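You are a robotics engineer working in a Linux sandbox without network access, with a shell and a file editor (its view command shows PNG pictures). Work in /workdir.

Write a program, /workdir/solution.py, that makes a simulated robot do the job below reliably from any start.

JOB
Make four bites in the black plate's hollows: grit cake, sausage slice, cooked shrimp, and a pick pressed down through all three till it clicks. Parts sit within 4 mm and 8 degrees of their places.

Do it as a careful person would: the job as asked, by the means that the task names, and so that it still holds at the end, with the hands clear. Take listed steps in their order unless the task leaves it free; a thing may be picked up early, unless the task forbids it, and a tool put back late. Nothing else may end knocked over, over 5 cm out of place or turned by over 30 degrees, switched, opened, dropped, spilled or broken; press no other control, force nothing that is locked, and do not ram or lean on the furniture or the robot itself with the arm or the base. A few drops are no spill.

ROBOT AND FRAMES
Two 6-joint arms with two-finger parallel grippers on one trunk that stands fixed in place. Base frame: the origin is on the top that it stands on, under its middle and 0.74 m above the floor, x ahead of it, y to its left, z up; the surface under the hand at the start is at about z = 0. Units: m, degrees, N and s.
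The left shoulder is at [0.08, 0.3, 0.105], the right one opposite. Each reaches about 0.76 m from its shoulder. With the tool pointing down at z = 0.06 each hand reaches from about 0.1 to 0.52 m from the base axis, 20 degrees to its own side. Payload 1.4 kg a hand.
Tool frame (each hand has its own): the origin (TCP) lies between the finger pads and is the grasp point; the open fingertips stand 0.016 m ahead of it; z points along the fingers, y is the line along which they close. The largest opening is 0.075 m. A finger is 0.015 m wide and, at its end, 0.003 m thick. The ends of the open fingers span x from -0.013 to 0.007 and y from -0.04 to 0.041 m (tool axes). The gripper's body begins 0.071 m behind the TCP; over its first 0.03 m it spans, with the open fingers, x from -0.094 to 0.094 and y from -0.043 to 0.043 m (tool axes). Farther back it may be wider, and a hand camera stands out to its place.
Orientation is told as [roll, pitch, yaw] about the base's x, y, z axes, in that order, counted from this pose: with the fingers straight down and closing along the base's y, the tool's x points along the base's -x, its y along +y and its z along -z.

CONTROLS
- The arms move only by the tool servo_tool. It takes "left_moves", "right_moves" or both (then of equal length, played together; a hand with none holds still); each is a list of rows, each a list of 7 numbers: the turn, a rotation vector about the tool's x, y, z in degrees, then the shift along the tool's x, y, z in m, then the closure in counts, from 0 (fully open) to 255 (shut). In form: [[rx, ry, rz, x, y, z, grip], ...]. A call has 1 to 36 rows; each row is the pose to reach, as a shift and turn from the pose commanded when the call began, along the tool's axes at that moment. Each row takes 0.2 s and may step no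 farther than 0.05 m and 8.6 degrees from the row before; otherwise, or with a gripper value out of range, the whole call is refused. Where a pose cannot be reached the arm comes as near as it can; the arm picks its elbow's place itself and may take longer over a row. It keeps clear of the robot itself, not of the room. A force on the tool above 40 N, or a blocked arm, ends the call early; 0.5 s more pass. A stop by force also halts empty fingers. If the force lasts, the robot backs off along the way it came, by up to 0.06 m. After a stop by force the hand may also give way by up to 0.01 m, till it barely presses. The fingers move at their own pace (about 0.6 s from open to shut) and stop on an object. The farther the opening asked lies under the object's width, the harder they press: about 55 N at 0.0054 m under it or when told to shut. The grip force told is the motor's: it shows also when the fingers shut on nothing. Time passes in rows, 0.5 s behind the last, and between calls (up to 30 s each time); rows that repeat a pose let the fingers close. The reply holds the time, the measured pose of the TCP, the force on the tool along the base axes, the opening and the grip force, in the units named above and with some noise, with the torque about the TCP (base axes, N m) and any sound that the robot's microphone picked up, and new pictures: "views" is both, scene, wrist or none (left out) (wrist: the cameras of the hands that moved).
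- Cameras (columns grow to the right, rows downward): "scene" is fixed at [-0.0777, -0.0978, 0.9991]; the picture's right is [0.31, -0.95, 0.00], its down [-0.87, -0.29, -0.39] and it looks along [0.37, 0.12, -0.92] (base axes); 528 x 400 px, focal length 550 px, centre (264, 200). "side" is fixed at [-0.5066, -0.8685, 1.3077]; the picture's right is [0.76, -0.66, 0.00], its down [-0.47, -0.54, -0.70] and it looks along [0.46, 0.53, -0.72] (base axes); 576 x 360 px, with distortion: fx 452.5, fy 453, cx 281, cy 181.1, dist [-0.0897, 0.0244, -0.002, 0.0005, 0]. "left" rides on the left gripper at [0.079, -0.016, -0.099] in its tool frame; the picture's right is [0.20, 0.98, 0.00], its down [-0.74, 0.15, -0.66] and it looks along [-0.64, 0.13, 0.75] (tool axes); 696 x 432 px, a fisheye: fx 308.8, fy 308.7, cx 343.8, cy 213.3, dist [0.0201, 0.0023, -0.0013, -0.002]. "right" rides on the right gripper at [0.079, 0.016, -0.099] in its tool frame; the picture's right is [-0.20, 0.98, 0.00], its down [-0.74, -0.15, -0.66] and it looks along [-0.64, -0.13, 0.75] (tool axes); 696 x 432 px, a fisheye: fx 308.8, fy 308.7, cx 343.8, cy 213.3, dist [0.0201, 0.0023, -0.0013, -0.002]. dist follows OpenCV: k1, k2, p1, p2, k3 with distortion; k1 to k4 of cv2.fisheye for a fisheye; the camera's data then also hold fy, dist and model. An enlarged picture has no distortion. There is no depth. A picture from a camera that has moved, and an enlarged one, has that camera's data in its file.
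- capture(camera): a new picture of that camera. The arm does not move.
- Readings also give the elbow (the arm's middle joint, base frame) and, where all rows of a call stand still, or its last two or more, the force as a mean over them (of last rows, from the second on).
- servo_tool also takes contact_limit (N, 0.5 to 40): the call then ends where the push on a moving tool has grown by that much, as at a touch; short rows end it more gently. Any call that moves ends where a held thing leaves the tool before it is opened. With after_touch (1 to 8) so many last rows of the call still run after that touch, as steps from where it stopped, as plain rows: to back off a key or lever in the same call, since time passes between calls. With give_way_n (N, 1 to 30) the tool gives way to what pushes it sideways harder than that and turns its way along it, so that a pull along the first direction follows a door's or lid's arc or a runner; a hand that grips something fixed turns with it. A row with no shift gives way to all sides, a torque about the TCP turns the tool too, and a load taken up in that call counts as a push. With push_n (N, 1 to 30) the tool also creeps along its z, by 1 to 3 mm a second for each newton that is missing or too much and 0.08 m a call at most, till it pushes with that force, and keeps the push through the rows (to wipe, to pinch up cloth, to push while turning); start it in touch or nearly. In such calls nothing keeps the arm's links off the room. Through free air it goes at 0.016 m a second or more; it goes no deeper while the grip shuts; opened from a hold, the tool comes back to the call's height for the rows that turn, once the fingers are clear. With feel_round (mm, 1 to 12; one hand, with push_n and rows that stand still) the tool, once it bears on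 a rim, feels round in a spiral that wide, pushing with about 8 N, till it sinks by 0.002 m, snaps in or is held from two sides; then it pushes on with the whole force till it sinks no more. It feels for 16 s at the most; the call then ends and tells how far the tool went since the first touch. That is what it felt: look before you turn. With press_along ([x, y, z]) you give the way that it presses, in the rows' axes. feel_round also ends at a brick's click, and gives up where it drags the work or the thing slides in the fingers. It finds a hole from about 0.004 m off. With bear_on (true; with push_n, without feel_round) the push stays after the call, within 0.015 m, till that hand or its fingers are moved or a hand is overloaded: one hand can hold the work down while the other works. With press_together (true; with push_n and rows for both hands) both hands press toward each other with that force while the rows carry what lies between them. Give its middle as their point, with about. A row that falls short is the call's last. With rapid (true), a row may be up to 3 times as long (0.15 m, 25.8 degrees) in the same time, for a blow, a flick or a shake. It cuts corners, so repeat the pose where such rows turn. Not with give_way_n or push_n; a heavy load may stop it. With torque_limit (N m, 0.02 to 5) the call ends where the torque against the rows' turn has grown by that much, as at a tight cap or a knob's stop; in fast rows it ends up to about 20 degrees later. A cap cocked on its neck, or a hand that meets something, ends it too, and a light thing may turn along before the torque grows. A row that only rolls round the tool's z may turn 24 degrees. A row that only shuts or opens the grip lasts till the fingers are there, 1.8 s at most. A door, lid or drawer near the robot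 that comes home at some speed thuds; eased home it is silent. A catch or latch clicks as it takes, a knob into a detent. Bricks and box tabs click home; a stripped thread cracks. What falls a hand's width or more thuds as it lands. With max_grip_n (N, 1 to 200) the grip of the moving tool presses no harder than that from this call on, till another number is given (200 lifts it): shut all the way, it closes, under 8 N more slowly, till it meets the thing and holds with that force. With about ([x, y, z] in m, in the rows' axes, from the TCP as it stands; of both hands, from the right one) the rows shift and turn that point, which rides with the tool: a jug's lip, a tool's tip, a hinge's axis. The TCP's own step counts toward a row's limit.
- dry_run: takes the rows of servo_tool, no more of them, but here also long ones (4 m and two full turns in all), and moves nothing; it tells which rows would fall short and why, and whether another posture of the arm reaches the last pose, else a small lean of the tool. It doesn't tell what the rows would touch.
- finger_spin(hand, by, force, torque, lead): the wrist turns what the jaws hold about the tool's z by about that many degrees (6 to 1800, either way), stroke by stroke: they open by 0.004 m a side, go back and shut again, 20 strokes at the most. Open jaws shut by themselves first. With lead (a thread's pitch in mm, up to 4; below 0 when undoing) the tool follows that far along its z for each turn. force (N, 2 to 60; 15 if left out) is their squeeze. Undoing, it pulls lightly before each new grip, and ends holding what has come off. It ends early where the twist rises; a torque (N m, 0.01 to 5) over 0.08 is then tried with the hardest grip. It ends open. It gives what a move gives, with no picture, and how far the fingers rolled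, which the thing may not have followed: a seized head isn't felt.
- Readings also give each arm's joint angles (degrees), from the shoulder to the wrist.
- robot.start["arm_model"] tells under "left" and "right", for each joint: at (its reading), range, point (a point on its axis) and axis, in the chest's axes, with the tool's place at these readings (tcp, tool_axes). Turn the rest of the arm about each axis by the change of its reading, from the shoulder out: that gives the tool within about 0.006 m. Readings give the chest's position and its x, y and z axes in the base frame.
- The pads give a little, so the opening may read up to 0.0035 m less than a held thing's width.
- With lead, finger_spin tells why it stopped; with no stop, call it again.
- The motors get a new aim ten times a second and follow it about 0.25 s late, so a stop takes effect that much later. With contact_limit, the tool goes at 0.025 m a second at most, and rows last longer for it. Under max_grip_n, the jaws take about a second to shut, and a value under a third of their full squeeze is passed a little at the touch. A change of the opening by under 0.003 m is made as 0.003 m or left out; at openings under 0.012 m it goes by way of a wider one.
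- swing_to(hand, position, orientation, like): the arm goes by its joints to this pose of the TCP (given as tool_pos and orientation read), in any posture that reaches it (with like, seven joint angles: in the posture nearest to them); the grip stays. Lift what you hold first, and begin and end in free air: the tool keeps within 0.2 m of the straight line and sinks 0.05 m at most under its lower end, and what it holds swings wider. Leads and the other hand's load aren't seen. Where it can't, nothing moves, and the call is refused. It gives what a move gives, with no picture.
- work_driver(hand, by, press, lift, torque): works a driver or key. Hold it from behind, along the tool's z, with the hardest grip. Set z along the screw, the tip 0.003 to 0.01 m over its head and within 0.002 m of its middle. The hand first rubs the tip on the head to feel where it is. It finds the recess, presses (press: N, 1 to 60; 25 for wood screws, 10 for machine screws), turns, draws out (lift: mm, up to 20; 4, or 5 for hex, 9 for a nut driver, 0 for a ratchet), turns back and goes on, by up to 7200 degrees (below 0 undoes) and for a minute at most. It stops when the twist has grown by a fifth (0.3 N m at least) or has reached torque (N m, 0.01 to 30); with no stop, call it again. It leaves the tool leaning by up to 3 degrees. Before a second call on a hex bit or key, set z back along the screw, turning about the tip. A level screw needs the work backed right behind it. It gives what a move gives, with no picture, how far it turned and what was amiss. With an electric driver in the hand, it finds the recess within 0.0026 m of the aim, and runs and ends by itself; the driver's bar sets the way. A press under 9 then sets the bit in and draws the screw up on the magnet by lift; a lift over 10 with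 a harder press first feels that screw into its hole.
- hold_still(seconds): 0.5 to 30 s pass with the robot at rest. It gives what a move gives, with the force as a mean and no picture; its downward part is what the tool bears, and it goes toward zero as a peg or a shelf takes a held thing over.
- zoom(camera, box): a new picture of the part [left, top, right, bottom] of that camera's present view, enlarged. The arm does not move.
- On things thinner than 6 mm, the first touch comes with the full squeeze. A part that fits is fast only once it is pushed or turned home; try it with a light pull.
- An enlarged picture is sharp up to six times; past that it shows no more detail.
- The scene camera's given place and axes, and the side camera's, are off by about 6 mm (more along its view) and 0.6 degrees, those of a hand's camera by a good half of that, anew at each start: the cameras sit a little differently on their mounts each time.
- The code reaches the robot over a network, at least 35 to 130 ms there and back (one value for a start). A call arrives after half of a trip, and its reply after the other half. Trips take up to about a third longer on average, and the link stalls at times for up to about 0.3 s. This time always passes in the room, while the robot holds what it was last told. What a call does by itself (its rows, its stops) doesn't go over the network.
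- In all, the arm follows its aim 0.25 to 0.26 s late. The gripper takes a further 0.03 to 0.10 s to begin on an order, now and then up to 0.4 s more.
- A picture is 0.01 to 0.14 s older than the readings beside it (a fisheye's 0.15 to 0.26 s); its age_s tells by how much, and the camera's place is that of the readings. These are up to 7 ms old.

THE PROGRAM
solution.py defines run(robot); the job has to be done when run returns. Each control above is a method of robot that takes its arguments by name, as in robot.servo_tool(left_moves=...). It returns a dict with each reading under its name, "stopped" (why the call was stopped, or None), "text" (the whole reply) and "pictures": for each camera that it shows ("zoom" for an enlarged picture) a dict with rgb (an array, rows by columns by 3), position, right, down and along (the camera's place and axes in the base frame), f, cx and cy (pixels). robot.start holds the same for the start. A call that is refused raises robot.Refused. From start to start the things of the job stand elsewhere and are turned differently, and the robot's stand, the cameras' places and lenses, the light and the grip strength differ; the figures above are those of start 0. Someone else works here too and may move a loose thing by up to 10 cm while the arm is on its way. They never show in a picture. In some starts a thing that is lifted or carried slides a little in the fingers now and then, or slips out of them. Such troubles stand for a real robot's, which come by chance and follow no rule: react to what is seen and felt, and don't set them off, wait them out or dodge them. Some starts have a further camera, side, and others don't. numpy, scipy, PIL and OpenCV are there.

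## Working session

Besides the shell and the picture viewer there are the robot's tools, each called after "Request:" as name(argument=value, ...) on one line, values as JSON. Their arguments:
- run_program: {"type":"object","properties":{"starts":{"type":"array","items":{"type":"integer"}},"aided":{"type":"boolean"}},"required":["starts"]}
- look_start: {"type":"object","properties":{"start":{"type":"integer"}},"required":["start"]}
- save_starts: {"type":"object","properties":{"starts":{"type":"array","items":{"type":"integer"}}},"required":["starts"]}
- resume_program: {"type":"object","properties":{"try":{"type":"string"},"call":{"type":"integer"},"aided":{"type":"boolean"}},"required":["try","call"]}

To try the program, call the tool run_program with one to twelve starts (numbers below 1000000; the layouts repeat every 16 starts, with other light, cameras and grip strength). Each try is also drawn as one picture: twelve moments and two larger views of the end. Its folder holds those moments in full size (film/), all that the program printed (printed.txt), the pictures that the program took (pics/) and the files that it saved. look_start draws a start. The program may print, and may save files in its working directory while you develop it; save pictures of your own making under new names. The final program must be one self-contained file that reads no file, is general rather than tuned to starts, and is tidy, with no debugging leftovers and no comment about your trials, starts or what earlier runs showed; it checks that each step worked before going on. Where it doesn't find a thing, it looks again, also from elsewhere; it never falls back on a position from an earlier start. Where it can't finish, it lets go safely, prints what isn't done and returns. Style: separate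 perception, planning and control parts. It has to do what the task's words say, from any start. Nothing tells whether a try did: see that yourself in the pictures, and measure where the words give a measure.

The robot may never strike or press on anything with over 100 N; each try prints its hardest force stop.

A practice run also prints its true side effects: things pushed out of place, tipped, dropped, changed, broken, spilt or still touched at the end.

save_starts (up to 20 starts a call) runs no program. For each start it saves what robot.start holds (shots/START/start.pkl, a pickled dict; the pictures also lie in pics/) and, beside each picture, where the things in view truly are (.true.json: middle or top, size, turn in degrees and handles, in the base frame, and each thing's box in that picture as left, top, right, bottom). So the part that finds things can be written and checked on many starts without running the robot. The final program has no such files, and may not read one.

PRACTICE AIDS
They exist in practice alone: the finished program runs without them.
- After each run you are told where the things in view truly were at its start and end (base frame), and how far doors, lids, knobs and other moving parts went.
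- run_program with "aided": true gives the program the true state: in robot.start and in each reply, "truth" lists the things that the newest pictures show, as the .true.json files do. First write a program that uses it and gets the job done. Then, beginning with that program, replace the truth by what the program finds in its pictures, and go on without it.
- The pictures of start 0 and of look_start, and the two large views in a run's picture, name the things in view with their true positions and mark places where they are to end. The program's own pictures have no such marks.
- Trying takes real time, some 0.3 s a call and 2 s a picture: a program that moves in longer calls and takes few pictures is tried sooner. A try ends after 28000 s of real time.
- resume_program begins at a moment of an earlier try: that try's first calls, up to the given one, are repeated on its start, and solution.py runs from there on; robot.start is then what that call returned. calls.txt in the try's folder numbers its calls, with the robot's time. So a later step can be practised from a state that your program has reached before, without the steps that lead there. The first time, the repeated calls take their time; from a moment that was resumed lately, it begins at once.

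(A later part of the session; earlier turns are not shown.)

```bash
cd /workdir && cat src/c2_room.py src/c3_world.py src/c4_moves.py
```

```text
Prism = namedtuple("Prism", "pose half corner")

# Balls that stand in for the left hand: x, y, z in tool axes, radius, wanted clearance. A finger's y counts from its pad.
FINGER_BALLS = np.array([
    [0.004, 0.002, 0.014, 0.002, 0.002], [-0.005, 0.002, 0.014, 0.002, 0.002], [0.003, 0.004, 0.003, 0.004, 0.008],
    [-0.016, 0.004, 0.002, 0.004, 0.008], [0.0, 0.006, -0.018, 0.007, 0.015], [-0.03, 0.006, -0.02, 0.007, 0.015],
    [-0.005, 0.012, -0.04, 0.012, 0.02], [-0.028, 0.011, -0.04, 0.011, 0.02], [-0.05, 0.01, -0.04, 0.011, 0.02],
    [-0.01, 0.026, -0.065, 0.018, 0.025], [-0.044, 0.026, -0.065, 0.018, 0.025], [-0.078, 0.026, -0.065, 0.018, 0.025],
    [-0.078, 0.004, -0.064, 0.016, 0.025]])
BODY_BALLS = np.array([
    [-0.044, 0, -0.09, 0.048, 0.025], [-0.044, 0, -0.14, 0.035, 0.025], [-0.044, 0, -0.18, 0.04, 0.025],
    [0.015, 0, -0.115, 0.015, 0.025], [0.05, -0.005, -0.11, 0.016, 0.025], [0.088, -0.016, -0.108, 0.02, 0.025]])
CLUTTER_HEIGHT = 0.16
LEAST_ROOM = 0.2
JOINT_MARGIN = 3 * DEG


def block(pose, length, width, height, corner=0.0):
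    """A box with rounded upright edges that stands on pose."""
    return Prism(pose @ frame([0, 0, height / 2]), np.array([length, width, height]) / 2, corner)


def post(pose, radius, height):
    return block(pose, 2 * radius, 2 * radius, height, radius)


def upright_distance(flat, upright):
    return np.hypot(np.maximum(flat, 0), np.maximum(upright, 0)) + np.minimum(np.maximum(flat, upright), 0)


def robot_prisms(arms, own=None):
    """The mast, both arms' feet and, but for the one that moves, the arms as they are parked."""
    feet = [level(apply(arm.stand, arm.base) * [1, 1, 0]) for arm in arms]
    mast = level(np.mean([origin(foot) - arm.base for arm, foot in zip(arms, feet)], axis=0))
    prisms = [post(mast, 0.055, 0.05), post(mast, 0.04, 0.11), post(mast @ frame(axes=turn([0, -15 * DEG, 0])), 0.03, 0.8)]
    for arm, foot in zip(arms, feet):
        prisms += [block(foot, 0.06, 0.172, 0.052), post(foot, 0.04, 0.11)]
        if arm is not own:
            prisms += [post(shifted(foot, 0.05 * UP), 0.055, 0.1), post(shifted(foot, 0.15 * UP), 0.11, 0.3)]
    return prisms


def prism_distance(prisms, points):
    """From points to the nearest prism."""
    nearest = np.inf
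    for pose, half, corner in prisms:
        beyond = abs(apply(inverse(pose), points)) - half
        flat = upright_distance(beyond[..., 0] + corner, beyond[..., 1] + corner) - corner
        nearest = np.minimum(nearest, upright_distance(flat, beyond[..., 2]))
    return nearest


class Space:
    """What one arm must keep clear of.

    clutter is a top view of the distance to things that are no part of the job; shunned are postures that went badly.
    """

    def __init__(self, kinematics, prisms, clutter, shunned, least_room):
        self.kinematics, self.prisms, self.clutter = kinematics, prisms, clutter
        self.shunned, self.least_room = shunned, least_room

    def balls(self, angles, opening, load):
        """Centres for each posture, radii and wanted clearances; then shoulder and elbow."""
        tool, joints, outward = self.kinematics.chain(self.kinematics.true(angles))
        finger = FINGER_BALLS + [0, opening / 2, 0, 0, 0]
        body = BODY_BALLS * [1, np.sign(self.kinematics.base[1]), 1, 1, 1]
        hand = np.vstack([finger, finger * [1, -1, 1, 1, 1], body, *load])
        _, elbow, fore, wrist = joints
        arm = np.stack([wrist + 0.062 * outward, fore, *np.linspace(fore, elbow, 5)[1:]], -2)
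        sizes = np.vstack([hand[:, 3:], np.tile([0.043, 0.025], (arm.shape[-2], 1))])
        centres = apply(self.kinematics.stand, np.concatenate([apply(tool, hand[:, :3]), arm], -2))
        return centres, sizes[:, 0], sizes[:, 1], apply(self.kinematics.stand, joints[:2])

    def rate(self, angles, opening, load=(), wariness=1):
        """For each posture the room at its tightest spot (1 is ample) and a cost for being near things and clutter."""
        room, cost = np.full(len(angles), -1.0), np.full(len(angles), np.inf)
        within = self.kinematics.margin(angles) > JOINT_MARGIN
        if within.any():
            centres, radii, wanted, (shoulder, elbow) = self.balls(angles[within], opening, load)
            distance = np.minimum(prism_distance(self.prisms, centres), centres[..., 2])
            upper, from_shoulder = (elbow - shoulder)[:, None], centres[:, :-4] - shoulder[:, None]
            share = np.clip(np.sum(from_shoulder * upper, -1) / np.sum(upper ** 2, -1), 0, 1)
            to_upper_arm = np.linalg.norm(from_shoulder - share[..., None] * upper, axis=-1) - 0.037
            distance[:, :-4] = np.minimum(distance[:, :-4], to_upper_arm)
            room[within] = ((distance - radii) / wanted).min(-1)
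            cost[within] = 4 * np.clip(1 - room[within], 0, None) ** 2
            if self.clutter is not None:
                aside = sample(self.clutter, TopView.cells(centres), 1.0)
                free = upright_distance(aside, centres[..., 2] - CLUTTER_HEIGHT) - radii
                cost[within] += wariness * np.clip((0.02 - free.min(-1)) / 0.05, 0, 2)
        return room, cost


def parked(kinematics):
    """The arm folded up high and turned to its own side."""
    return np.array([100 * np.sign(kinematics.base[1]), -20, 90, 70, 0, 0]) * DEG


def lookout(kinematics, azimuth):
    """A posture from which the hand's camera looks down on the table; azimuth counts towards the arm's own side."""
    side = np.sign(kinematics.base[1])
    return np.array([azimuth * side, -20 * DEG, 95 * DEG, 95 * DEG, 0, 90 * DEG * side])


def raised(kinematics, angles, height):
    """A posture with the tool higher up, leaning outward as far as the joints ask."""
    tool = kinematics.tool(angles)
    _, across = kinematics.bearings(angles[0])
    steps = np.array([np.r_[height * UP, -lean * DEG * across] for lean in range(0, 60, 5)])
    postures = kinematics.solve(nudged(tool, steps))
    return postures[kinematics.margin(postures) > 2 * JOINT_MARGIN][:1]


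def plan_route(space, start, goal, opening, load, barred_leg):
    """Postures that lead from start to goal by straight lines in the joints, or None.

    barred_leg tells the first leg of a route that the robot itself would not allow, if any.
    """
    kinematics = space.kinematics
    ends = np.array([start, goal])
    postures = [ends] + [raised(kinematics, end, height) for end in ends for height in (0.035, 0.07, 0.13)]
    postures += [[[azimuth, -15 * DEG, elbow * DEG, 70 * DEG, 0, roll]] for elbow in (85, 105)
                 for azimuth, roll in (*ends[:, [0, 5]], ends[:, [0, 5]].mean(0))]
    postures = np.vstack(postures)
    least = min(LEAST_ROOM, space.rate(ends, opening, load)[0].clip(-0.9).min() - 0.05)
    costs = np.zeros((len(postures),) * 2)
    for first, second in itertools.combinations(range(len(postures)), 2):
        span = np.linalg.norm((postures[second] - postures[first]) * [1, 1, 1, 0.6, 0.5, 0.4])
        line = np.linspace(postures[first], postures[second], 4 + int(span / 0.06))[1:-1]
        room, cost = space.rate(line, opening, load, wariness=4)
        if room.min() > least:
            costs[first, second] = 0.1 + span + cost.max() + cost.mean()
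        if second == 1 and room.min() > 1 and cost.max() == 0 and barred_leg(ends) is None:
            return ends
    for _ in range(20):
        _, before = dijkstra(costs, directed=False, indices=1, return_predecessors=True)
        if before[0] < 0:
            break
        route = [0]
        while route[-1] != 1:
            route.append(before[route[-1]])
        leg = barred_leg(postures[route])
        if leg is None:
            return postures[route]
        costs[tuple(sorted(route[leg:leg + 2]))] = 0
    return None


class World:
    """What is known of the table, in the scene camera's reckoning. A bite's parts have their poses in its hollow's frame."""

    def __init__(self, arms):
        self.arms = arms
        self.plate, self.card, self.clutter = None, None, None
        self.loose, self.stands, self.spots = [], [], []
        self.bites = [[] for _ in HOLLOWS]
        self.shunned = {arm: [] for arm in arms}
        self.retakes = Counter()
        self.least_room = LEAST_ROOM

    def site(self, hollow):
        return self.plate @ frame(HOLLOWS[hollow])

    def stack(self, hollow):
        return [Part(part.kind, self.site(hollow) @ part.pose) for part in self.bites[hollow]]

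    def placed(self):
        return [part for hollow in range(len(HOLLOWS)) for part in self.stack(hollow)]

    def lacking(self, kind):
        return [hollow for hollow, bite in enumerate(self.bites) if len(bite) <= KINDS.index(kind)]

    def short_of(self, kind):
        return sum(part.kind is kind for part in self.loose) < len(self.lacking(kind))

    def next_step(self):
        """The kind of part that the card asks for next and the hollows that it may go to; None when all is done."""
        for kind, hollows in STEPS:
            waiting = [hollow for hollow in self.lacking(kind) if hollow in hollows]
            if waiting:
                return kind, waiting
        return None

    def beyond_plate(self, points):
        local = apply(inverse(self.plate), points)
        return rounded_box(local[..., 0], local[..., 1], *PLATE_SIZE[:2] / 2, PLATE_CORNER)

    def on_plate(self, part):
        return self.beyond_plate(origin(part.pose)) < 0.7 * part.kind.radius

    def ground(self, points, kind):
        """The height of what a part of this kind would lie on at these points; minus infinity for the table."""
        spots = frame(points)
        in_hollow = np.min([apart(spots, self.site(hollow)) for hollow in range(len(HOLLOWS))], axis=0) < HOLLOW_RADIUS
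        heights = np.where(self.beyond_plate(points) < 0, origin(self.plate)[2] + np.where(in_hollow, CAKE.seat, PLATE_SIZE[2]), -np.inf)
        for part in self.placed() + self.loose:
            if KINDS.index(part.kind) < KINDS.index(kind):
                heights = np.where(apart(spots, part.pose) < part.kind.radius, np.maximum(heights, origin(part.pose)[2] + part.kind.height), heights)
        return heights

    def laid(self, part, eye):
        """The pose of a part that was seen from eye, moved along that line of sight until it lies on something."""
        kind, top = part.kind, apply(part.pose, part.kind.height * UP)
        underside = np.vstack([ring(share * kind.radius, 0, 24) for share in (0.3, 0.6, 0.92)])

        def at(height, slope=(0, 0)):
            place = top + (top - eye) * (height + kind.height - top[2]) / (top - eye)[2]
            return frame(place, turn([slope[1], -slope[0], 0])) @ level(-kind.height * UP, heading(part.pose))

        for height in np.arange(0.045, 0.002, -0.001):
            ground = self.ground(origin(at(height)) + underside, kind)
            if ground.max() >= height:
                *slope, middle = linprog(UP, -(underside + UP), -ground.clip(0), bounds=[(-0.7, 0.7)] * 2 + [(0, None)]).x
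                if middle >= height:
                    return at(min(middle, height + 0.001), slope)
        return at(np.clip(origin(part.pose)[2], -0.001, TRAY_FLOOR + 0.001))

    def strays(self):
        """The loose parts on the plate, topmost first."""
        return sorted(filter(self.on_plate, self.loose), key=lambda part: -origin(part.pose)[2])

    def move_plate(self, pose):
        for part in self.strays():
            part.pose = pose @ inverse(self.plate) @ part.pose
        self.plate = pose

    def accept(self, part, hollow):
        """A loose part that sits well becomes the top of that bite. Tells whether it did."""
        if not self.sits_well(part, hollow):
            return False
        self.loose.remove(part)
        self.bites[hollow].append(Part(part.kind, inverse(self.site(hollow)) @ part.pose))
        return True

    def sits_well(self, part, hollow):
        """Whether a part lies safely within the job's limits, and so that a pick will pass. The margin shrinks with each retake."""
        goal, more = self.goal(part.kind, hollow), min(self.retakes[part.kind, hollow], 3)
        if part.kind in (CAKE, PICK):
            return apart(part.pose, goal) < 0.0027 + 0.0004 * more
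        return apart(part.pose, self.site(hollow)) < 0.0027 + 0.0003 * more and apart(part.pose, goal) < 0.002 + 0.0005 * more and (
            part.kind is SAUSAGE or abs(wrap(heading(part.pose) - heading(goal))) < (5 + 0.7 * more) * DEG)

    def goal(self, kind, hollow):
        """A pick goes over the holes beneath it; a slice half way between the cake's hole and the hollow's middle."""
        holes = [origin(part.pose) for part in self.bites[hollow][:2]]
        marks = {PICK: holes, SAUSAGE: [*holes[:1], UP]}.get(kind) or [UP]
        return self.site(hollow) @ level([*np.mean(marks, axis=0)[:2], kind.seat], SHRIMP_TURN)

    def prisms(self, but=None, slack=0.003):
        """All things on the table but one, those that are less well known taken as wider by slack."""
        card = self.card @ frame(axes=turn([0, CARD_LEAN, 0])) @ frame([0.1, 0, 0])
        prisms = [block(card, 0.2 + 2 * slack, CARD_WIDTH + 2 * slack, CARD_LENGTH),
                  block(self.card @ frame([WALL_BEHIND_CARD + 0.5, 0, 0]), 1, 3, 1),
                  block(self.plate, *PLATE_SIZE, PLATE_CORNER), *self.stands]
        prisms += [post(part.pose, part.kind.radius + slack, part.kind.height) for part in self.loose if part is not but]
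        return prisms + [post(part.pose, part.kind.radius, part.kind.height) for part in self.placed()]

    def in_sight(self, part, eye):
        """Whether nothing of the parked robot stands between eye and a part."""
        return prism_distance(robot_prisms(self.arms), np.linspace(origin(part.pose), eye, 50)).min() > 0.04

    def behind_card(self, part, eye):
        """Whether the line of sight meets the recipe card, whose drawings look like parts."""
        return prism_distance(self.prisms(slack=0)[:1], np.linspace(origin(part.pose), eye, 50)).min() < 0

    def space(self, kinematics, but=None, slack=0.003):
        prisms = self.prisms(but, slack) + robot_prisms(self.arms, kinematics)
        return Space(kinematics, prisms, self.clutter, self.shunned[kinematics], self.least_room)

    def map_table(self, tops):
        """Notes the holder and tray, the clutter and the free spots from top views, of which the first is the newest."""
        bare = tops[0].bare()
        self.stands = [stand for stand in self.stands if not sample(np.uint8(bare), TopView.cells(origin(stand.pose)[None]), 0)]
        for part in self.loose:
            foot = level(origin(part.pose) * [1, 1, 0])
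            if part.kind in STANDS and not self.on_plate(part) and all(apart(foot, stand.pose) > 0.01 for stand in self.stands):
                self.stands.append(post(foot, *STANDS[part.kind]))
        distance = prism_distance(self.prisms() + robot_prisms(self.arms), tops[0].points)
        clear = np.uint8((distance < 0.045) | np.any([top.bare() for top in tops], axis=0) | ~np.any([top.seen for top in tops], axis=0))
        outside, inside = (cv2.distanceTransform(mask, cv2.DIST_L2, 5) for mask in (clear, 1 - clear))
        self.clutter = np.minimum(outside - inside, 1000) * TopView.STEP
        free = np.minimum(cv2.distanceTransform(np.uint8(bare), cv2.DIST_L2, 5) * TopView.STEP, distance)
        between_arms = (abs(tops[0].points[..., 1]) < 0.3) & (abs(tops[0].points[..., 0] - 0.25) < 0.2)
        self.spots = [origin(pose) for pose, _ in tops[0].peaks([free * between_arms], 0.04, 0.07)]


# The hand leans about the line along which it closes; in tight spots that line is canted a little as well.
LEANS, CANTS = DEG * np.transpose([(lean, 0) for lean in (-41, -35, -28, -20, -10, 0, 7, 15, 22, 29, 35, 40, 44, 48)]
                                  + [(lean, cant) for lean in (-35, 39, 44) for cant in (-6, 6)])
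SPINS = np.arange(0, 360, 5) * DEG
SHRIMP_PINCH = 65 * DEG  # the line along which it is closed on best
PLAY_TO_TAKE, PLAY_TO_LEAVE = 0.0145, 0.01  # of the open fingers
MOST_DROP = 0.0025  # how high over its place a part may be let go
NO_WAY = 100.0

# An arm takes a part with the tool at grip, in the part's frame; it goes to a hollow, or first to a spot on the table.
Move = namedtuple("Move", "cost arm part grip hollow spot")


@functools.cache
def grips(kind):
    """The tool's poses on a part, for each lean and spin."""
    axes = turn(np.outer(SPINS, UP)) @ (turn(np.outer(CANTS, [1, 0, 0])) @ turn(np.outer(-LEANS, [0, 1, 0])))[:, None] @ FINGERS_DOWN
    lowest = (axes @ (FINGER * [1, 0, 1] - PAD_POINT).T)[..., 2, :].min(-1) - abs(CANTS[:, None]) * kind.width / 4
    return frame(np.multiply.outer(kind.clearance - lowest, UP) - axes @ PAD_POINT + SHRIMP_MIDDLE * (kind is SHRIMP), axes)


@functools.cache
def grip_costs(kind):
    costs = ((LEANS[:, None] - kind.lean) / (30 * DEG)) ** 2 + (CANTS[:, None] / (4 * DEG)) ** 2 + 0 * SPINS
    if kind is PICK:
        costs[(CANTS != 0) | (LEANS > 36 * DEG)] = np.inf
    if kind is SHRIMP:
        askew = abs(wrap(2 * (SPINS + 90 * DEG - SHRIMP_PINCH))) / 2
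        costs += np.where(askew < 26 * DEG, (askew / (25 * DEG)) ** 2, np.inf)
    return costs


def hover(tool, kind):
    """Above this pose of the tool, and so far on that the camera sees past a held part; a steeply leaning hand stays back."""
    ahead = unit(np.cross(tool[..., :3, 1], UP))
    lean = np.sum(ahead * tool[..., :3, 2], -1, keepdims=True)
    height = kind.lift - np.interp(lean, [0.5, 1], [0, 0.03])
    return shifted(tool, height * UP + np.interp(lean, [-1, 0.2, 0.5, 1], [0.072, 0, 0, -0.08]) * ahead)


def posture_costs(space, tools, kind, play, leeway=0.0):
    """What it costs to have the hand at these poses and above them: nearness to things and to the arm's limits."""
    total = 0
    for poses, leeway in ((tools, leeway), (hover(tools, kind), 2 * DEG)):
        angles = space.kinematics.solve(poses).reshape(-1, 6)
        room, cost = space.rate(angles, kind.width + play)
        ease = np.minimum(space.kinematics.margin(angles) + leeway, 0.6 * np.nan_to_num(angles[:, 2] - 5 * DEG))
        cost += np.clip(1 - ease / (15 * DEG), 0, None) ** 2 + 0.5 * angles[:, 4] ** 2 + 0.02 * angles[:, 5] ** 2
        for other in space.shunned:
            nearness = np.sum((angles - other) ** 2, 1)
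            cost += 1 / (1 + nearness / (15 * DEG) ** 2) + 3 * np.exp(-nearness / (7 * DEG) ** 2)
        total = total + np.where((room > space.least_room) & (ease > 5 * DEG), cost, np.inf)
    return total.reshape(tools.shape[:-2])


def best_grip(kind, taking, leaving):
    """The cheapest grip that serves at both ends, and its cost. A round part may be left at any spin."""
    costs = grip_costs(kind) + taking + (leaving if kind is SHRIMP else leaving.min(1, keepdims=True))
    return min(costs.min(), NO_WAY), grips(kind)[np.unravel_index(costs.argmin(), costs.shape)]


def choose_move(world, arms, parts, lacking, hollows, busy):
    """The next of these parts for one of these hollows, chosen so that all the lacking ones can be served."""
    kind, strays = parts[0].kind, [part for part in parts if world.on_plate(part)]
    moves = {}
    for arm in arms:
        space = world.space(arm.kinematics, *strays[:1])
        leaving = [posture_costs(space, world.goal(kind, hollow) @ grips(kind), kind, PLAY_TO_LEAVE) for hollow in lacking]
        for row, part in enumerate(parts):
            taking = posture_costs(world.space(arm.kinematics, part), part.pose @ grips(kind), kind, PLAY_TO_TAKE)
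            for column, hollow in enumerate(lacking):
                cost, grip = best_grip(kind, taking, leaving[column])
                if (row, column) not in moves or cost < moves[row, column].cost:
                    moves[row, column] = Move(cost, arm, part, grip, hollow, None)
    costs = np.array([moves[pair].cost for pair in sorted(moves)]).reshape(len(parts), len(lacking))
    paired = [moves[pair] for pair in zip(*linear_sum_assignment(costs))]
    return min((move for move in paired if move.hollow in hollows), default=None,
               key=lambda move: move.cost + (move.arm is not busy))


def choose_relay(world, arms, part, hollow):
    """The best move to a free spot from which the part can go on to its hollow."""
    kind, best = part.kind, Move(NO_WAY, None, part, None, None, None)
    spaces = [world.space(arm.kinematics, part) for arm in arms]

    def tables(pose, play):
        return [posture_costs(space, pose @ grips(kind), kind, play) for space in spaces]

    taking, leaving = tables(part.pose, PLAY_TO_TAKE), tables(world.goal(kind, hollow), PLAY_TO_LEAVE)
    for spot in world.spots * (kind is not PICK) + [origin(part.pose)] * (not world.on_plate(part)):
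        between = tables(level(spot), PLAY_TO_TAKE)
        for steps in range(0, len(SPINS), 4 if kind is SHRIMP else len(SPINS)):
            turned = np.roll(between, -steps, axis=2)
            onward = min(best_grip(kind, *ends)[0] for ends in zip(turned, leaving))
            for arm, *ends in zip(arms, taking, turned):
                cost, grip = best_grip(kind, *ends)
                if cost + onward < best.cost:
                    best = Move(cost + onward, arm, part, grip, None, level(spot, SPINS[steps]))
    return best


def choose_release(space, kind, goal, in_hand):
    """The spin of the goal that suits the arm best, if the part is round, and its cost."""
    spins = level([0, 0, 0], SPINS[:1] if kind is SHRIMP else SPINS)
    costs = posture_costs(space, shifted(goal, MOST_DROP * UP) @ spins @ inverse(in_hand), kind, PLAY_TO_LEAVE, 2 * DEG)
    return spins[costs.argmin()], costs.min()


def load_balls(kind, in_hand):
    """Balls that stand in for a held part."""
    radius = min(kind.radius, kind.height / 2)
    heights = np.linspace(radius, kind.height - radius, int(np.ceil(kind.height / radius / 2)))
    centres = np.unique(np.vstack([ring(kind.radius - radius, height, 8) for height in heights]), axis=0)
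    return [[*centre, radius, 0.012] for centre in apply(in_hand, centres)]


def calibration_postures(space, plate, count=7):
    """Postures, as unlike each other as may be, from which the hand's camera sees much of the plate."""
    kinematics, chance = space.kinematics, np.random.default_rng(0)
    along, distance, lean, side, spin = chance.uniform(
        [-0.12, 0.08, -10 * DEG, -20 * DEG, -90 * DEG], [0.12, 0.16, 30 * DEG, 20 * DEG, 90 * DEG], (400, 5)).T
    points = apply(plate, np.outer(along, [1, 0, 0]) + PLATE_SIZE[2] * UP)
    azimuth = np.arctan2(*(points - kinematics.base).T[1::-1])
    axes = Rotation.from_euler("ZYX", np.column_stack([azimuth, -lean, side])).as_matrix() @ turn(np.outer(spin, UP)) @ FINGERS_DOWN
    postures = kinematics.solve(frame(points - distance[:, None] * axes[:, :, 2], axes))
    postures = postures[(space.rate(postures, FULL_OPENING)[0] > 1) & (postures[:, 2] > 25 * DEG)]
    if len(postures) < count:
        return postures
    scaled = postures / postures.std(0)
    chosen = [np.linalg.norm(scaled - scaled.mean(0), axis=1).argmin()]
    while len(chosen) < count:
        chosen.append(np.linalg.norm(scaled[:, None] - scaled[chosen], axis=2).min(1).argmax())
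    return postures[sorted(chosen, key=lambda index: postures[index, 5])]
```

```bash
cd /workdir && cat src/d1_arm.py
```

```text
# ========================================================================================= control

BACKLASH = np.array([0.16, 0.04, 0.01, 0.03, 0.07, 0.04]) * DEG
FRICTION_LAG = np.array([0.24, 0.53, 0.55, 0.55, 0.48, 0.38]) * DEG + BACKLASH
STIFFNESS = np.array([80, 80, 80, 10, 10, 10])  # of the motors, in N m per radian
BENDING = SAG / 7  # that the readings do not show, per N m
RUN_UPS = np.array(list(itertools.product(*[[-1.9, -1.2, -0.7, 0.7, 1.2, 1.9]] * 5, [0.8]))) * DEG
HELD_UP = 0.005  # a tool that stays so far over its aim rests on something
ROW_SHIFT, ROW_TURN, MOST_ROWS = 0.04, 7 * DEG, 36
SHUT = 255
GRIP_STEP = 0.003  # the least that the opening can change by
RUN_IN = 0.0013  # from so much wider than firm food, one step holds it without a dent
FOOD_STIFFNESS = 2200  # in N/m
LEAST_HOLD, LIGHT_TOUCH, FIRM_GRIP, NO_LIMIT = 0.5, 0.9, 1.7, 200  # in N
HAND_BOX = [194, 4, 494, 304]  # the part of a hand's picture with the fingertips and what lies under them


class Setback(Exception):
    """A step did not go as planned; a fresh look may mend it."""


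class NoWay(Setback):
    """A move could not be made, but nothing has been upset; another choice may do."""


def closure_for(opening):
    return int(np.clip(np.round((1 - opening / FULL_OPENING) * SHUT), 0, SHUT))


class Arm:
    """Moves one arm by its joints, making up for their friction."""

    def __init__(self, robot, name):
        self.robot, self.name = robot, name
        self.kinematics = Kinematics(robot.start["arm_model"][name], robot.start["chest position"])
        self.way = np.zeros(6)  # that each joint last moved
        self.snapped = self.calibrated = False
        self.note(robot.start)
        self.mount = inverse(self.kinematics.forward(self.angles)) @ camera_pose(robot.start["pictures"][name])
        self.aim = None
        self.closure, self.limit = 0, NO_LIMIT
        self.lag = np.array([-FRICTION_LAG, FRICTION_LAG])

    def note(self, reply):
        axes = Rotation.from_euler("xyz", reply[f"{self.name}_orientation"], degrees=True).as_matrix() @ FINGERS_DOWN
        self.angles = self.kinematics.inverse(frame(reply[f"{self.name}_tool_pos"], axes)) - BACKLASH * self.way
        self.opening = reply[f"{self.name}_opening"]
        self.squeeze = reply[f"{self.name}_grasp_force"]
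        self.snapped |= any(sound in str(reply.get("heard")) for sound in ("snap", "click"))

    @property
    def tool(self):
        return self.kinematics.tool(self.angles)

    def take_aim(self):
        """Rows count from the commanded pose, which is unknown at the start and after a stop of either arm."""
        angles = np.clip(self.angles, self.kinematics.low + 2 * DEG, self.kinematics.high - 2 * DEG)
        pose = self.kinematics.forward(angles)
        orientation = Rotation.from_matrix(pose[:3, :3] @ FINGERS_DOWN).as_euler("xyz", degrees=True)
        try:
            self.note(self.robot.swing_to(hand=self.name, position=origin(pose).tolist(), orientation=orientation.tolist()))
        except self.robot.Refused:
            self.note(self.robot.hold_still(seconds=0.5))
        self.aim = angles

    def rows(self, aims):
        steps = inverse(self.kinematics.forward(self.aim)) @ self.kinematics.forward(aims)
        poses = np.hstack([unwound(turn_vector(steps)) / DEG, origin(steps)])
        return {f"{self.name}_moves": [[*pose, self.closure] for pose in poses.tolist()]}

    def first_barred(self, postures):
        """The index of the first of these postures that the robot would not let the arm reach, if any."""
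        if self.aim is None:
            self.take_aim()
        try:
            short = re.search(r"fall short: row (\d+)", self.robot.dry_run(**self.rows(postures))["text"])
        except self.robot.Refused:
            return 0
        return int(short[1]) - 1 if short else None

    def barred_leg(self, route):
        each = MOST_ROWS // (len(route) - 1)
        index = self.first_barred(np.vstack([np.linspace(*leg, each + 1)[1:] for leg in zip(route, route[1:])]))
        return None if index is None else index // each

    def may_go(self, tool):
        """Whether the robot lets the arm go to this pose, and a little nearer to its body."""
        out, across = self.kinematics.bearings(self.angles[0])
        postures = self.kinematics.solve(shifted(tool, 0.004 * np.array([across, -across, -out])))
        postures = postures[self.kinematics.margin(postures) > 2 * DEG]
        return len(postures) > 0 and self.first_barred(postures) is None

    def send(self, aims, **options):
        """One row for each posture, and more where the step is too long for one."""
        aims = np.clip([self.aim, *aims], self.kinematics.low + 1.5 * DEG, self.kinematics.high - 1.5 * DEG)
        counts = 1 + (self.effort(aims) / 1.15).astype(int)
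        aims = np.vstack([np.linspace(first, second, count + 1)[1:] for first, second, count in zip(aims, aims[1:], counts)])
        for batch in np.array_split(aims, 1 + (len(aims) - 1) // MOST_ROWS):
            try:
                reply = self.robot.servo_tool(**self.rows(batch), **options)
            except self.robot.Refused as refusal:
                self.aim = None
                raise Setback(f"the {self.name} arm's move was refused: {refusal}")
            self.note(reply)
            self.aim = batch[-1]
            if reply["stopped"] or "out of reach" in reply["text"]:
                self.aim = None
                raise Setback(f"the {self.name} arm stopped: {reply['stopped'] or 'out of reach'}")

    def effort(self, path):
        """How many rows each step of a path is worth."""
        poses = self.kinematics.forward(path)
        steps = difference(poses[1:], poses[:-1])
        return np.max([np.linalg.norm(steps[:, :3], axis=1) / ROW_SHIFT, np.linalg.norm(steps[:, 3:], axis=1) / ROW_TURN,
                       abs(np.diff(path, axis=0)).max(1) / ROW_TURN], axis=0)

    def follow(self, path, still=0.12 * DEG):
        """Goes through postures; each joint that moves is led by its lag in that direction."""
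        if self.aim is None:
            self.take_aim()
        aims, last = [self.aim], self.angles
        for angles in path:
            moving = (abs(angles - last) > still) | (np.sign(angles - last) == self.way)
            self.way, last = np.where(moving, np.sign(angles - last), self.way), np.where(moving, angles, last)
            aims.append(np.where(moving, angles + np.where(self.way > 0, self.lag[1], self.lag[0]), aims[-1]))
        self.send(aims[1:] + aims[-1:])

    def travel(self, route):
        """Along straight lines in the joints, gathering and losing speed gently."""
        fine = np.vstack([np.linspace(first, second, 40) for first, second in zip([self.angles, *route[1:-1]], route[1:])])
        marks = np.r_[0, np.cumsum(self.effort(fine) + 1e-9)]
        count = int(marks[-1]) + 3
        speeds = np.minimum(np.minimum(np.arange(1, count + 1), np.arange(count, 0, -1)), 3)
        stops = np.cumsum([*speeds, 0, 0]) / speeds.sum() * marks[-1]
        self.follow(np.column_stack([np.interp(stops, marks, column) for column in fine.T]))

    def line(self, tool, step):
        """Postures on the straight way to a pose of the tool."""
        change = difference(tool, self.tool)
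        count = 1 + int(max(np.linalg.norm(change[:3]) / step, np.linalg.norm(change[3:]) / (3 * DEG)))
        path = self.kinematics.solve(nudged(self.tool, np.outer(np.arange(1, count + 1) / count, change)))
        if self.kinematics.margin(path).min() < 0:
            raise Setback(f"the {self.name} arm cannot reach there")
        return path

    def slide(self, tool, step=0.012):
        self.follow(self.line(tool, step))

    def way_up(self, heights, slope):
        """Postures at these heights over the tool and away from the shoulder by slope, as far as the arm can go."""
        way = UP + slope * self.kinematics.bearings(self.angles[0])[0]
        path = self.kinematics.solve(shifted(self.tool, np.outer(heights, way)))
        path = path[np.logical_and.accumulate((self.kinematics.margin(path) > 2 * DEG) & (path[:, 2] > 10 * DEG))]
        return path[:self.first_barred(path)] if len(path) else path

    def rise(self, height):
        """Straight up; outward as well where that leads higher."""
        heights, paths = np.linspace(0, height, 2 + int(height / 0.008))[1:], []
        for slope in (0, 0.5, 1.0):
            paths.append(self.way_up(heights, slope))
            if len(paths[-1]) == len(heights):
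                break
        self.follow(max(paths, key=len))

    def settle(self, tool, point, sideways=0.0007, upright=0.0015, tries=9, rise=0.007):
        """Brings a point of the tool to its place from above with all joints sliding, which repeats well.

        Returns the miss. It asks less as its tries run out, and gives up where the tool is twice held up.
        """
        goal, spot = self.line(tool, 1.0)[-1], frame(point)
        motion = difference(self.kinematics.tool(goal + 1e-5 * np.eye(6)) @ spot, self.kinematics.tool(goal) @ spot).T / 1e-5
        moves = RUN_UPS @ motion[:3].T
        run_up = RUN_UPS[np.argmin(np.linalg.norm(moves[:, :2], axis=1) + 0.3 * abs(moves[:, 2] - rise))]
        weights = 1 / np.array([0.0003] * 3 + [0.3 * DEG] * 3)
        gain = np.linalg.pinv(np.vstack([motion * weights[:, None], np.eye(6) / (0.15 * DEG)]))[:, :6] * weights
        sides, bounds = ((run_up < 0).astype(int), np.arange(6)), np.outer([0, 2.2], -np.sign(run_up) * FRICTION_LAG)
        miss = np.zeros(6)
        for attempt in range(tries):
            lead_in = self.line(self.kinematics.tool(goal + run_up), 0.015)
            self.follow([*lead_in, *(goal + np.outer([1, 0.6, 0.3, 0.1, 0], run_up))])
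            earlier, miss = miss, difference(tool @ spot, self.tool @ spot)
            if miss[2] > -HELD_UP:
                self.lag[sides] = np.clip(self.lag[sides] + 0.5 * gain @ miss, *np.sort(bounds, axis=0))
            near = np.linalg.norm(miss[:2]) < sideways * (1 + (attempt / 5) ** 2) and abs(miss[2]) < upright
            if near or max(miss[2], earlier[2]) < -HELD_UP:
                break
        return miss

    def press(self, tool, forces):
        """Presses straight down from this pose, harder step by step, until something clicks. Tells whether it did."""
        drift = np.zeros(6)
        for force in forces:
            drift[2] = difference(self.tool, tool)[2] - 0.001
            angles = self.kinematics.solve(nudged(tool, drift))
            torques = -force * self.kinematics.jacobian(angles)[2]
            bend, spring = torques * BENDING, torques / STIFFNESS
            aim = angles + bend + spring + np.clip(spring, -FRICTION_LAG, FRICTION_LAG)
            self.send(self.aim + np.outer([1 / 3, 2 / 3, 1, 1, 1], aim - self.aim))
            if self.snapped:
                break
            drift += [0.6, 0.6, 0, 0.4, 0.4, 0.4] * difference(tool, self.kinematics.tool(self.angles - bend))
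        self.send(np.linspace(self.aim, self.angles, 4)[1:])
        return self.snapped

    def snapshot(self):
        return Snapshot(self.robot.zoom(camera=self.name, box=HAND_BOX)["pictures"]["zoom"], self.angles, self.opening)

    def look(self):
        return hand_view(self.snapshot(), self.kinematics, self.mount)

    def set_fingers(self, opening, limit):
        if self.aim is None:
            self.take_aim()
        self.closure, self.limit = closure_for(opening), limit
        self.send([self.aim] * 3, max_grip_n=limit)

    def open(self, opening):
        """A limit on the grip stays until the fingers have let go."""
        if self.closure != closure_for(opening):
            self.set_fingers(opening, self.limit if self.closure == SHUT else NO_LIMIT)

    def let_go(self, width):
        """Fingers that cannot open stick in a hollow; they take hold again and open a little higher up."""
        asked = max(self.opening + 0.002, width) + PLAY_TO_LEAVE
        for _ in range(3):
            self.open(asked)
            if self.opening > asked - GRIP_STEP:
                break
            self.close(self.opening - GRIP_STEP)
            self.rise(0.003)

    def close(self, opening, limit=NO_LIMIT):
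        """The robot may take a soft part's give for its loss and stop, which does no harm here."""
        with contextlib.suppress(Setback):
            self.set_fingers(opening, limit)
        self.squeeze = np.mean([self.squeeze, self.robot.hold_still(seconds=0.5)[f"{self.name}_grasp_force"]])

    def pinch(self, width):
        """A step of the fingers from a touch would dent firm food, so they take a single one from just outside it."""
        self.close(width + RUN_IN)
        if self.squeeze < LIGHT_TOUCH and self.opening > width:
            self.close(self.opening - 0.8 * GRIP_STEP)

    def grasp(self, kind):
        """Closes on a part; while the hold is too light, anew from where the part was felt. Tells whether it is held."""
        width = kind.width
        for _ in range(7):
            if kind.force:
                self.close(0, kind.force)
            else:
                self.pinch(width)
            if self.squeeze > FIRM_GRIP or self.opening < 0.75 * kind.width:
                break
            width = self.opening + self.squeeze / FOOD_STIFFNESS
            self.open(width + RUN_IN + 2 * GRIP_STEP)
        return self.holds(kind)

    def holds(self, kind):
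        return self.squeeze > LEAST_HOLD and 0.75 < self.opening / kind.width < 1.1
```

```bash
cd /workdir && cat src/d2_job.py
```

```text
LOOKOUT_AZIMUTHS = np.array([40, -20, -80, 145, 100]) * DEG
FLAT = np.array([1, 1, 0, 0, 0, 1])
MOST_SETBACKS = 14
MOST_ATTEMPTS = 4  # to place a part before it is put back and taken anew


class Job:
    """Surveys the table and moves the parts one by one, checking each."""

    def __init__(self, robot):
        self.robot = robot
        self.arms = [Arm(robot, name) for name in ("right", "left")]
        self.world = World([arm.kinematics for arm in self.arms])
        self.scene_pose = camera_pose(robot.start["pictures"]["scene"])
        self.busy = None  # the arm that is not parked
        self.last_goal = None  # an arm and the posture that it was sent to
        self.move, self.in_hand = None, None  # of the part that is held
        self.came_from, self.attempts = None, 0
        self.phantoms = []  # parts that were not there when the hand came
        self.maybes = []  # doubtful finds since the last survey

    # ------------------------------------------------------------------ getting about

    def go(self, arm, posture, slack=0.003):
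        """Takes an arm to a posture, with the other one parked."""
        if self.busy is not arm:
            self.park()
            arm.aim = None
        load = load_balls(self.move.part.kind, self.in_hand) if self.move and self.move.arm is arm else ()
        self.last_goal = arm, posture
        route = plan_route(self.world.space(arm.kinematics, slack=slack), arm.angles, posture, arm.opening, load, arm.barred_leg)
        if route is None:
            raise NoWay(f"the {arm.name} arm has no free way")
        self.busy = arm
        arm.travel(route)

    def park(self):
        if self.busy:
            self.go(self.busy, parked(self.busy.kinematics))
            self.busy = None

    def shun(self):
        if self.last_goal:
            arm, posture = self.last_goal
            self.world.shunned[arm.kinematics].append(posture)

    def fold_arms(self):
        """Parks the arms before anything is known of the table: up first, then aside."""
        for arm in self.arms:
            kinematics = arm.kinematics
            folded = np.r_[arm.angles[0], parked(kinematics)[1:4], arm.angles[4:]]
            arm.travel([arm.angles, *raised(kinematics, arm.angles, 0.07), folded, parked(kinematics)])

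    # ------------------------------------------------------------------ looking

    def scene_view(self):
        return View(self.robot.capture(camera="scene")["pictures"]["scene"], self.scene_pose)

    def close_up(self, camera, whole, part):
        point = apply(part.pose, part.kind.height * UP)
        middle, half = whole.project(point), max(0.06 * whole.scale(point), 50)
        box = np.clip([middle - half, middle + half], 0, whole.rgb.shape[1::-1]).astype(int).ravel().tolist()
        return View(self.robot.zoom(camera=camera, box=box)["pictures"]["zoom"], whole.pose)

    def locate_plate(self, view):
        """The first time, the plate's size also tells how high the scene camera is."""
        first = self.world.plate is None
        guess = find_plate(TopView(view, PLATE_SIZE[2]))[0]
        fit = refine(view, PLATE_OUTLINE, guess, spread(0.01, 0.01 if first else 0.0001, 0.01, 3), (5, 4, 3, 2))
        if fit.support < SURE:
            raise Setback("the plate is not to be seen")
        self.world.move_plate(level(origin(fit.pose) * [1, 1, 0], heading(fit.pose)))
        view.pose = self.scene_pose = shifted(self.scene_pose, -origin(fit.pose) * UP)

    def locate_card(self, top):
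        fit = refine(top.view, CARD_SHAPE, find_card(top)[0], spread(0.02, 0.0001, 0.01, 3), (10, 8, 6, 4, 3))
        if fit.support > SURE:
            self.world.card = fit.pose
        elif self.world.card is None:
            raise Setback("the recipe card is not to be seen")

    def locate_part(self, view, part, reach, most_turn=24):
        """Measures a loose part; anew if it may lie at another height than was expected."""
        def measure(part, reach, most_turn):
            seen = measure_part(view, part, reach, 0.0002 if self.world.on_plate(part) else 0.001, most_turn)
            return seen, seen if part.kind is PICK else Part(part.kind, self.world.laid(seen, origin(view.pose)), seen.score)

        seen, laid = measure(part, reach, most_turn)
        if abs(origin(laid.pose)[2] - origin(part.pose)[2]) < 0.002:
            return laid
        _, again = measure(laid, 0.006, 8)
        return again if again.score > seen.score - 0.1 else seen

    def add_parts(self, camera, whole, table):
        """Adds the loose parts that a view shows, each confirmed in a close-up. What fell may also lie on a bite."""
        world = self.world
        found = find_parts(whole.without(solids(world.loose + world.placed()), 1), table)
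        candidates = [(part, 0.008) for part in found if not world.behind_card(part, origin(whole.pose))]
        candidates += [(Part(kind, world.site(hollow) @ level(KINDS[len(bite)].seat * UP)), 0.045, 180)
                       for hollow, bite in enumerate(world.bites) if bite for kind in KINDS[len(bite):-1]]
        for candidate, *reach in candidates:
            if world.short_of(candidate.kind) and not is_among(candidate, world.loose) and whole.shows(origin(candidate.pose)):
                part = self.locate_part(self.close_up(camera, whole, candidate), candidate, *reach)
                if not is_among(part, world.loose):
                    (world.loose if part.score > VERY_SURE and not is_among(part, self.phantoms) else self.maybes).append(part)

    def add_if_short(self, parts):
        for part in parts:
            if self.world.short_of(part.kind) and not is_among(part, self.world.loose):
                self.world.loose.append(part)

    def review_bite(self, whole, hollow):
        """Strikes off the parts of a bite that no longer show there, unless something covers them."""
        world = self.world
        for part in reversed(world.stack(hollow)):
            if not world.in_sight(part, origin(whole.pose)) or any(apart(part.pose, stray.pose) < 0.04 for stray in world.strays()):
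                break
            if measure_part(self.close_up("scene", whole, part), part, 0.004, 0.0002).score > SURE:
                break
            world.bites[hollow].pop()

    def survey(self):
        """Finds everything afresh with the arms parked. Parts that do not show are taken to lie where they did."""
        self.park()
        world, view = self.world, self.scene_view()
        self.locate_plate(view)
        top = TopView(view, 0.0)
        self.locate_card(top)
        earlier, world.loose, self.maybes = world.loose, world.strays(), []
        self.add_parts("scene", view, top.table)
        placed = len(world.placed())
        for hollow in range(len(HOLLOWS)):
            self.review_bite(view, hollow)
        if len(world.placed()) < placed:
            self.add_parts("scene", view, top.table)
        self.add_if_short(earlier)
        world.map_table([top, TopView(View(self.robot.start["pictures"]["scene"], self.scene_pose), 0.0)])

    def search_further(self):
        """While parts are missing, each arm swings round to uncover the table and to look for itself.

        If that does not help, the likeliest of the doubtful finds are taken on trust.
        """
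        for arm, azimuth in itertools.product(self.arms, LOOKOUT_AZIMUTHS):
            if not any(self.world.short_of(kind) for kind in KINDS):
                break
            try:
                self.go(arm, lookout(arm.kinematics, azimuth))
            except NoWay:
                continue
            whole = Snapshot(self.robot.capture(camera=arm.name)["pictures"][arm.name], arm.angles, arm.opening)
            self.add_parts("scene", self.scene_view(), None)
            self.add_parts(arm.name, hand_view(whole, arm.kinematics, arm.mount), None)
        doubts = {part: 0.1 * sum(is_among(part, [other]) for other in self.phantoms) - part.score for part in self.maybes}
        self.add_if_short(part for part in sorted(doubts, key=doubts.get) if part.score > 0.8 * SURE)

    def calibrate_arm(self, arm):
        """Finds an arm's errors from its views of the plate, and ties it to the scene camera there."""
        kinematics, plate, snapshots = arm.kinematics, self.world.plate, []
        arm.open(FULL_OPENING)
        for posture in calibration_postures(self.world.space(kinematics, slack=0.02), plate):
            with contextlib.suppress(NoWay):
                self.go(arm, posture, 0.02)
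                snapshots.append(arm.snapshot())
        self.park()
        self.locate_plate(self.scene_view())
        if len(snapshots) < 4 or apart(plate, self.world.plate) > 0.003:
            raise Setback("the plate was not seen often enough in one place")
        mount, support = find_mount(snapshots, arm.mount)
        mount, seen, misfits = calibrate(snapshots, kinematics, mount, plate, 0.012)
        if support < SURE or np.sum(misfits < 6) < len(misfits) - 1:
            kinematics.set_errors(USUAL_ERRORS[:6], USUAL_ERRORS[6:12])
            raise Setback(f"the {arm.name} hand's views of the plate do not agree")
        arm.mount, arm.calibrated, kinematics.stand = mount, True, plate @ inverse(seen) @ kinematics.stand

    def align(self, view):
        """Puts the plate where a hand's view shows it."""
        world = self.world
        fit = measure_plate(view.without(solids(world.loose + world.placed()), 8), world.plate)
        if fit.support < SURE or apart(fit.pose, world.plate) > 0.01:
            raise Setback("the plate is not where it was")
        world.move_plate(level(origin(fit.pose), heading(fit.pose)))

    def find_again(self, arm, part, reach):
        """Measures a loose part under the hand. Returns how far off it was."""
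        view = arm.look()
        if self.world.on_plate(part):
            self.align(view)
        seen = self.locate_part(view, part, reach)
        if seen.score < SURE:
            self.world.loose.remove(part)
            self.phantoms.append(part)
            raise Setback(f"a {part.kind.name} is no longer where it was")
        miss, part.pose = difference(seen.pose, part.pose), seen.pose
        return miss

    # ------------------------------------------------------------------ taking

    def choose(self, kind, hollows):
        """The next move towards this step, with less room if it must be. What lies astray on the plate comes first."""
        world, strays = self.world, self.world.strays()
        parts = strays[:1] or [part for part in world.loose if part.kind is kind]
        if not parts:
            raise Setback(f"no {kind.name} is to be found")
        lacking = world.lacking(parts[0].kind)[:len(parts)]
        if strays:
            lacking = [min(hollows, key=lambda hollow: apart(world.site(hollow), parts[0].pose))]
        for world.least_room in (LEAST_ROOM, 0, -LEAST_ROOM):
            move = choose_move(world, self.arms, parts, lacking, hollows, self.busy)
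            if move.cost >= NO_WAY or move.part.kind is not kind or len(strays) > 1:
                move = choose_relay(world, self.arms, move.part, move.hollow)
            if move.cost < NO_WAY:
                return move
        raise Setback(f"a {move.part.kind.name} lies out of reach")

    def sight(self, move):
        """Brings the open hand over the part and looks. Tells whether the part lies as planned for."""
        arm, part, kind = move.arm, move.part, move.part.kind
        if self.busy is not arm:
            self.park()
        arm.open(kind.width + PLAY_TO_TAKE)
        self.go(arm, arm.kinematics.solve(hover(part.pose @ move.grip, kind)))
        miss = self.find_again(arm, part, 0.02)
        return np.linalg.norm(miss[:2]) < 0.009 and abs(miss[5]) < 10 * DEG

    def take(self, move):
        arm, part, kind = move.arm, move.part, move.part.kind
        tool = shifted(part.pose @ move.grip, 0.0007 * self.world.on_plate(part) * UP)
        if not arm.may_go(tool):
            raise NoWay(f"the {arm.name} arm would meet the robot's body")
        for height, within in ((0.005, 0.002), (0, 0.001)):
            miss = arm.settle(shifted(tool, height * UP), PAD_POINT, within, within)
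            if np.linalg.norm(miss[:3]) > 0.004:
                raise Setback(f"the fingers did not get round a {kind.name}")
        if not arm.grasp(kind):
            arm.open(kind.width + PLAY_TO_TAKE)
            raise Setback(f"the fingers did not close on a {kind.name}")
        self.world.loose.remove(part)
        self.world.retakes[kind, move.hollow] += self.world.on_plate(part)
        off_middle = (origin(inverse(arm.tool) @ part.pose) - origin(inverse(move.grip)))[1]
        self.move, self.in_hand = move, frame([0, -off_middle, 0]) @ inverse(arm.tool) @ part.pose
        self.came_from, self.attempts, tool = part.pose, 0, arm.tool
        arm.rise(kind.lift)
        self.check_load()
        if kind is PICK:
            self.came_from = level([*origin(tool @ self.in_hand)[:2], origin(part.pose)[2]])

    def check_load(self):
        """Measures how the held part sits in the fingers, and returns the rest of that view."""
        arm, kind = self.move.arm, self.move.part.kind
        view = arm.look()
        held = measure_held(view, Part(kind, arm.tool @ self.in_hand), arm.tool, arm.opening)
        if held.score > (0.8 * SURE if arm.holds(kind) else VERY_SURE):
            self.in_hand = inverse(arm.tool) @ held.pose
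        elif not arm.holds(kind):
            self.move = None
            arm.open(kind.width + PLAY_TO_TAKE)
            raise Setback(f"the {kind.name} has left the fingers")
        elif self.move.spot is not self.came_from:
            self.turn_back()
            raise NoWay(f"the {kind.name} sits askew in the fingers")
        return view.without(solids([held]), 5)

    def turn_back(self):
        """The held part is to go back to where it came from."""
        self.move = self.move._replace(hollow=None, spot=self.came_from)

    # ------------------------------------------------------------------ placing

    def target(self):
        move = self.move
        return move.spot if move.hollow is None else self.world.goal(move.part.kind, move.hollow)

    def check_bite(self, view, hollow):
        """The top part of a bite must still sit well; else it has to be placed anew."""
        for part in self.world.stack(hollow)[-1:]:
            seen = measure_part(view, part, 0.012, 0.0002)
            if seen.score < SURE:
                self.world.bites[hollow].pop()
                raise Setback(f"the {part.kind.name} of bite {hollow + 1} is not to be seen")
            if apart(seen.pose, part.pose) > 0.003 or abs(wrap(heading(seen.pose) - heading(part.pose))) > 10 * DEG:
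                self.world.bites[hollow].pop()
                self.world.loose.append(seen)
                if not self.world.accept(seen, hollow):
                    self.turn_back()
                    raise NoWay(f"the {part.kind.name} of bite {hollow + 1} has moved")
            else:
                self.world.bites[hollow][-1].pose = inverse(self.world.site(hollow)) @ nudged(part.pose, difference(seen.pose, part.pose) * FLAT / 2)

    def bring(self):
        """Carries the held part over its target and looks at both. Returns the pose for the part."""
        arm, kind = self.move.arm, self.move.part.kind
        spin, cost = choose_release(self.world.space(arm.kinematics), kind, self.target(), self.in_hand)
        if np.isinf(cost) and self.move.spot is not self.came_from:
            self.turn_back()
            raise NoWay(f"the {kind.name} cannot be left as it is held")
        self.go(arm, arm.kinematics.solve(hover(self.target() @ spin @ inverse(self.in_hand), kind)))
        view = self.check_load()
        if self.move.hollow is not None:
            self.align(view)
            self.check_bite(view, self.move.hollow)
        return self.target() @ spin

    def set_down(self, arm, tool):
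        """Brings the part just over its place. It must not be pressed on, or the hand would sink as the fingers open."""
        def lower_to(height, *tolerances):
            return height - arm.settle(shifted(tool, height * UP), origin(self.in_hand), *tolerances)[2]

        reached = lower_to(0.007)
        if reached < 0.011:
            reached = lower_to(0.0012, 0.0009, 0.003, 5)
        elif self.move.hollow is not None:
            raise Setback(f"something lies under the {self.move.part.kind.name}")
        if reached > 0.0026:
            lower_to(reached + 0.001, 0.0009, 0.003, 5)

    def thread(self, arm, tool):
        """Leads the pick's tip through the shrimp's curl and down the holes. Tells whether it went in."""
        for height, tries in ((0.046, 7), (0.03, 7), (0.021, 1)):
            miss = arm.settle(shifted(tool, height * UP), origin(self.in_hand), tries=tries)
            if np.linalg.norm(miss[:2]) > 0.0025 or miss[2] < -0.0035:
                return False
        for height, leeway in ((0.01, 0.004), (0.005, 0.005)):
            arm.slide(shifted(tool, height * UP), 0.004)
            if difference(arm.tool, tool)[2] > height + leeway:
                return False
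        return True

    def set_pick(self, arm, tool):
        """Stands the pick in the holder, or presses it home in a bite."""
        arm.snapped = False
        if not self.thread(arm, tool) or (self.move.hollow is not None and not arm.press(tool, range(3, 15 + 4 * self.attempts, 3))):
            arm.rise(PICK.lift - difference(arm.tool, tool)[2])
            raise NoWay("the pick did not go home")

    def centre_bite(self, arm, tool, hollow):
        """The press drags a bite aside; it is eased back to the hollow's middle by its pick."""
        middle, tip = origin(self.world.site(hollow)), origin(arm.tool @ self.in_hand)
        if np.linalg.norm((tip - middle)[:2]) > 0.001:
            tool = shifted(tool, np.r_[middle[:2], tip[2] + 0.001] - origin(tool @ self.in_hand))
            arm.settle(tool, origin(self.in_hand), tries=5, rise=0.003)

    def place(self):
        """Leaves the held part at its target. It counts for a bite if it is then seen to sit well."""
        self.attempts += 1
        if self.attempts > MOST_ATTEMPTS:
            self.turn_back()
        arm, kind, hollow = self.move.arm, self.move.part.kind, self.move.hollow
        part = Part(kind, self.bring())
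        tool = part.pose @ inverse(self.in_hand)
        (self.set_pick if kind is PICK else self.set_down)(arm, tool)
        self.move = None
        self.world.loose.append(part)
        if kind is PICK and hollow is not None:
            self.world.accept(part, hollow)
            with contextlib.suppress(Setback):
                self.centre_bite(arm, tool, hollow)
        arm.let_go(kind.width)
        arm.rise(kind.lift)
        arm.slide(hover(tool, kind))
        if part in self.world.loose:
            self.find_again(arm, part, 0.012)
            if hollow is not None:
                self.world.accept(part, hollow)

    # ------------------------------------------------------------------ the whole

    def get_clear(self):
        """Lifts the hand out of the work, and puts back what it still holds."""
        if self.busy:
            height = min(origin(self.busy.kinematics.tool(self.last_goal[1]))[2], 0.14)
            self.busy.rise(max(height - origin(self.busy.tool)[2], 0.005))
        if self.move:
            self.turn_back()
            with contextlib.suppress(Setback):
                self.check_load()
        if self.move:
            self.place()

    def take_stock(self):
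        """Gets clear of the work and finds out how things stand."""
        if self.world.plate is None:
            self.fold_arms()
        self.get_clear()
        self.survey()
        for arm in self.arms:
            if not arm.calibrated:
                self.calibrate_arm(arm)
        self.search_further()

    def build(self):
        for _ in range(3 * len(KINDS) * len(HOLLOWS)):
            try:
                if self.move:
                    self.place()
                elif step := self.world.next_step():
                    move = self.choose(*step)
                    if self.sight(move) and not (move.hollow is not None and self.world.accept(move.part, move.hollow)):
                        self.take(move)
                else:
                    return
            except NoWay:
                self.shun()

    def work(self):
        """Builds until a survey finds all four bites whole."""
        for _ in range(MOST_SETBACKS):
            try:
                self.take_stock()
                if not self.world.next_step():
                    return
                self.build()
            except Setback as setback:
                print(f"Setback: {setback}.")
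                self.shun()
        for _ in range(MOST_ATTEMPTS):
            with contextlib.suppress(Setback):
                self.get_clear()
                return self.park()

    def report(self):
        for hollow, bite in enumerate(self.world.bites):
            lacks = ", ".join(kind.name for kind in KINDS[len(bite):])
            print(f"Bite {hollow + 1}:", f"not done, it lacks: {lacks}." if lacks else "done.")


def run(robot):
    job = Job(robot)
    job.work()
    job.report()
```

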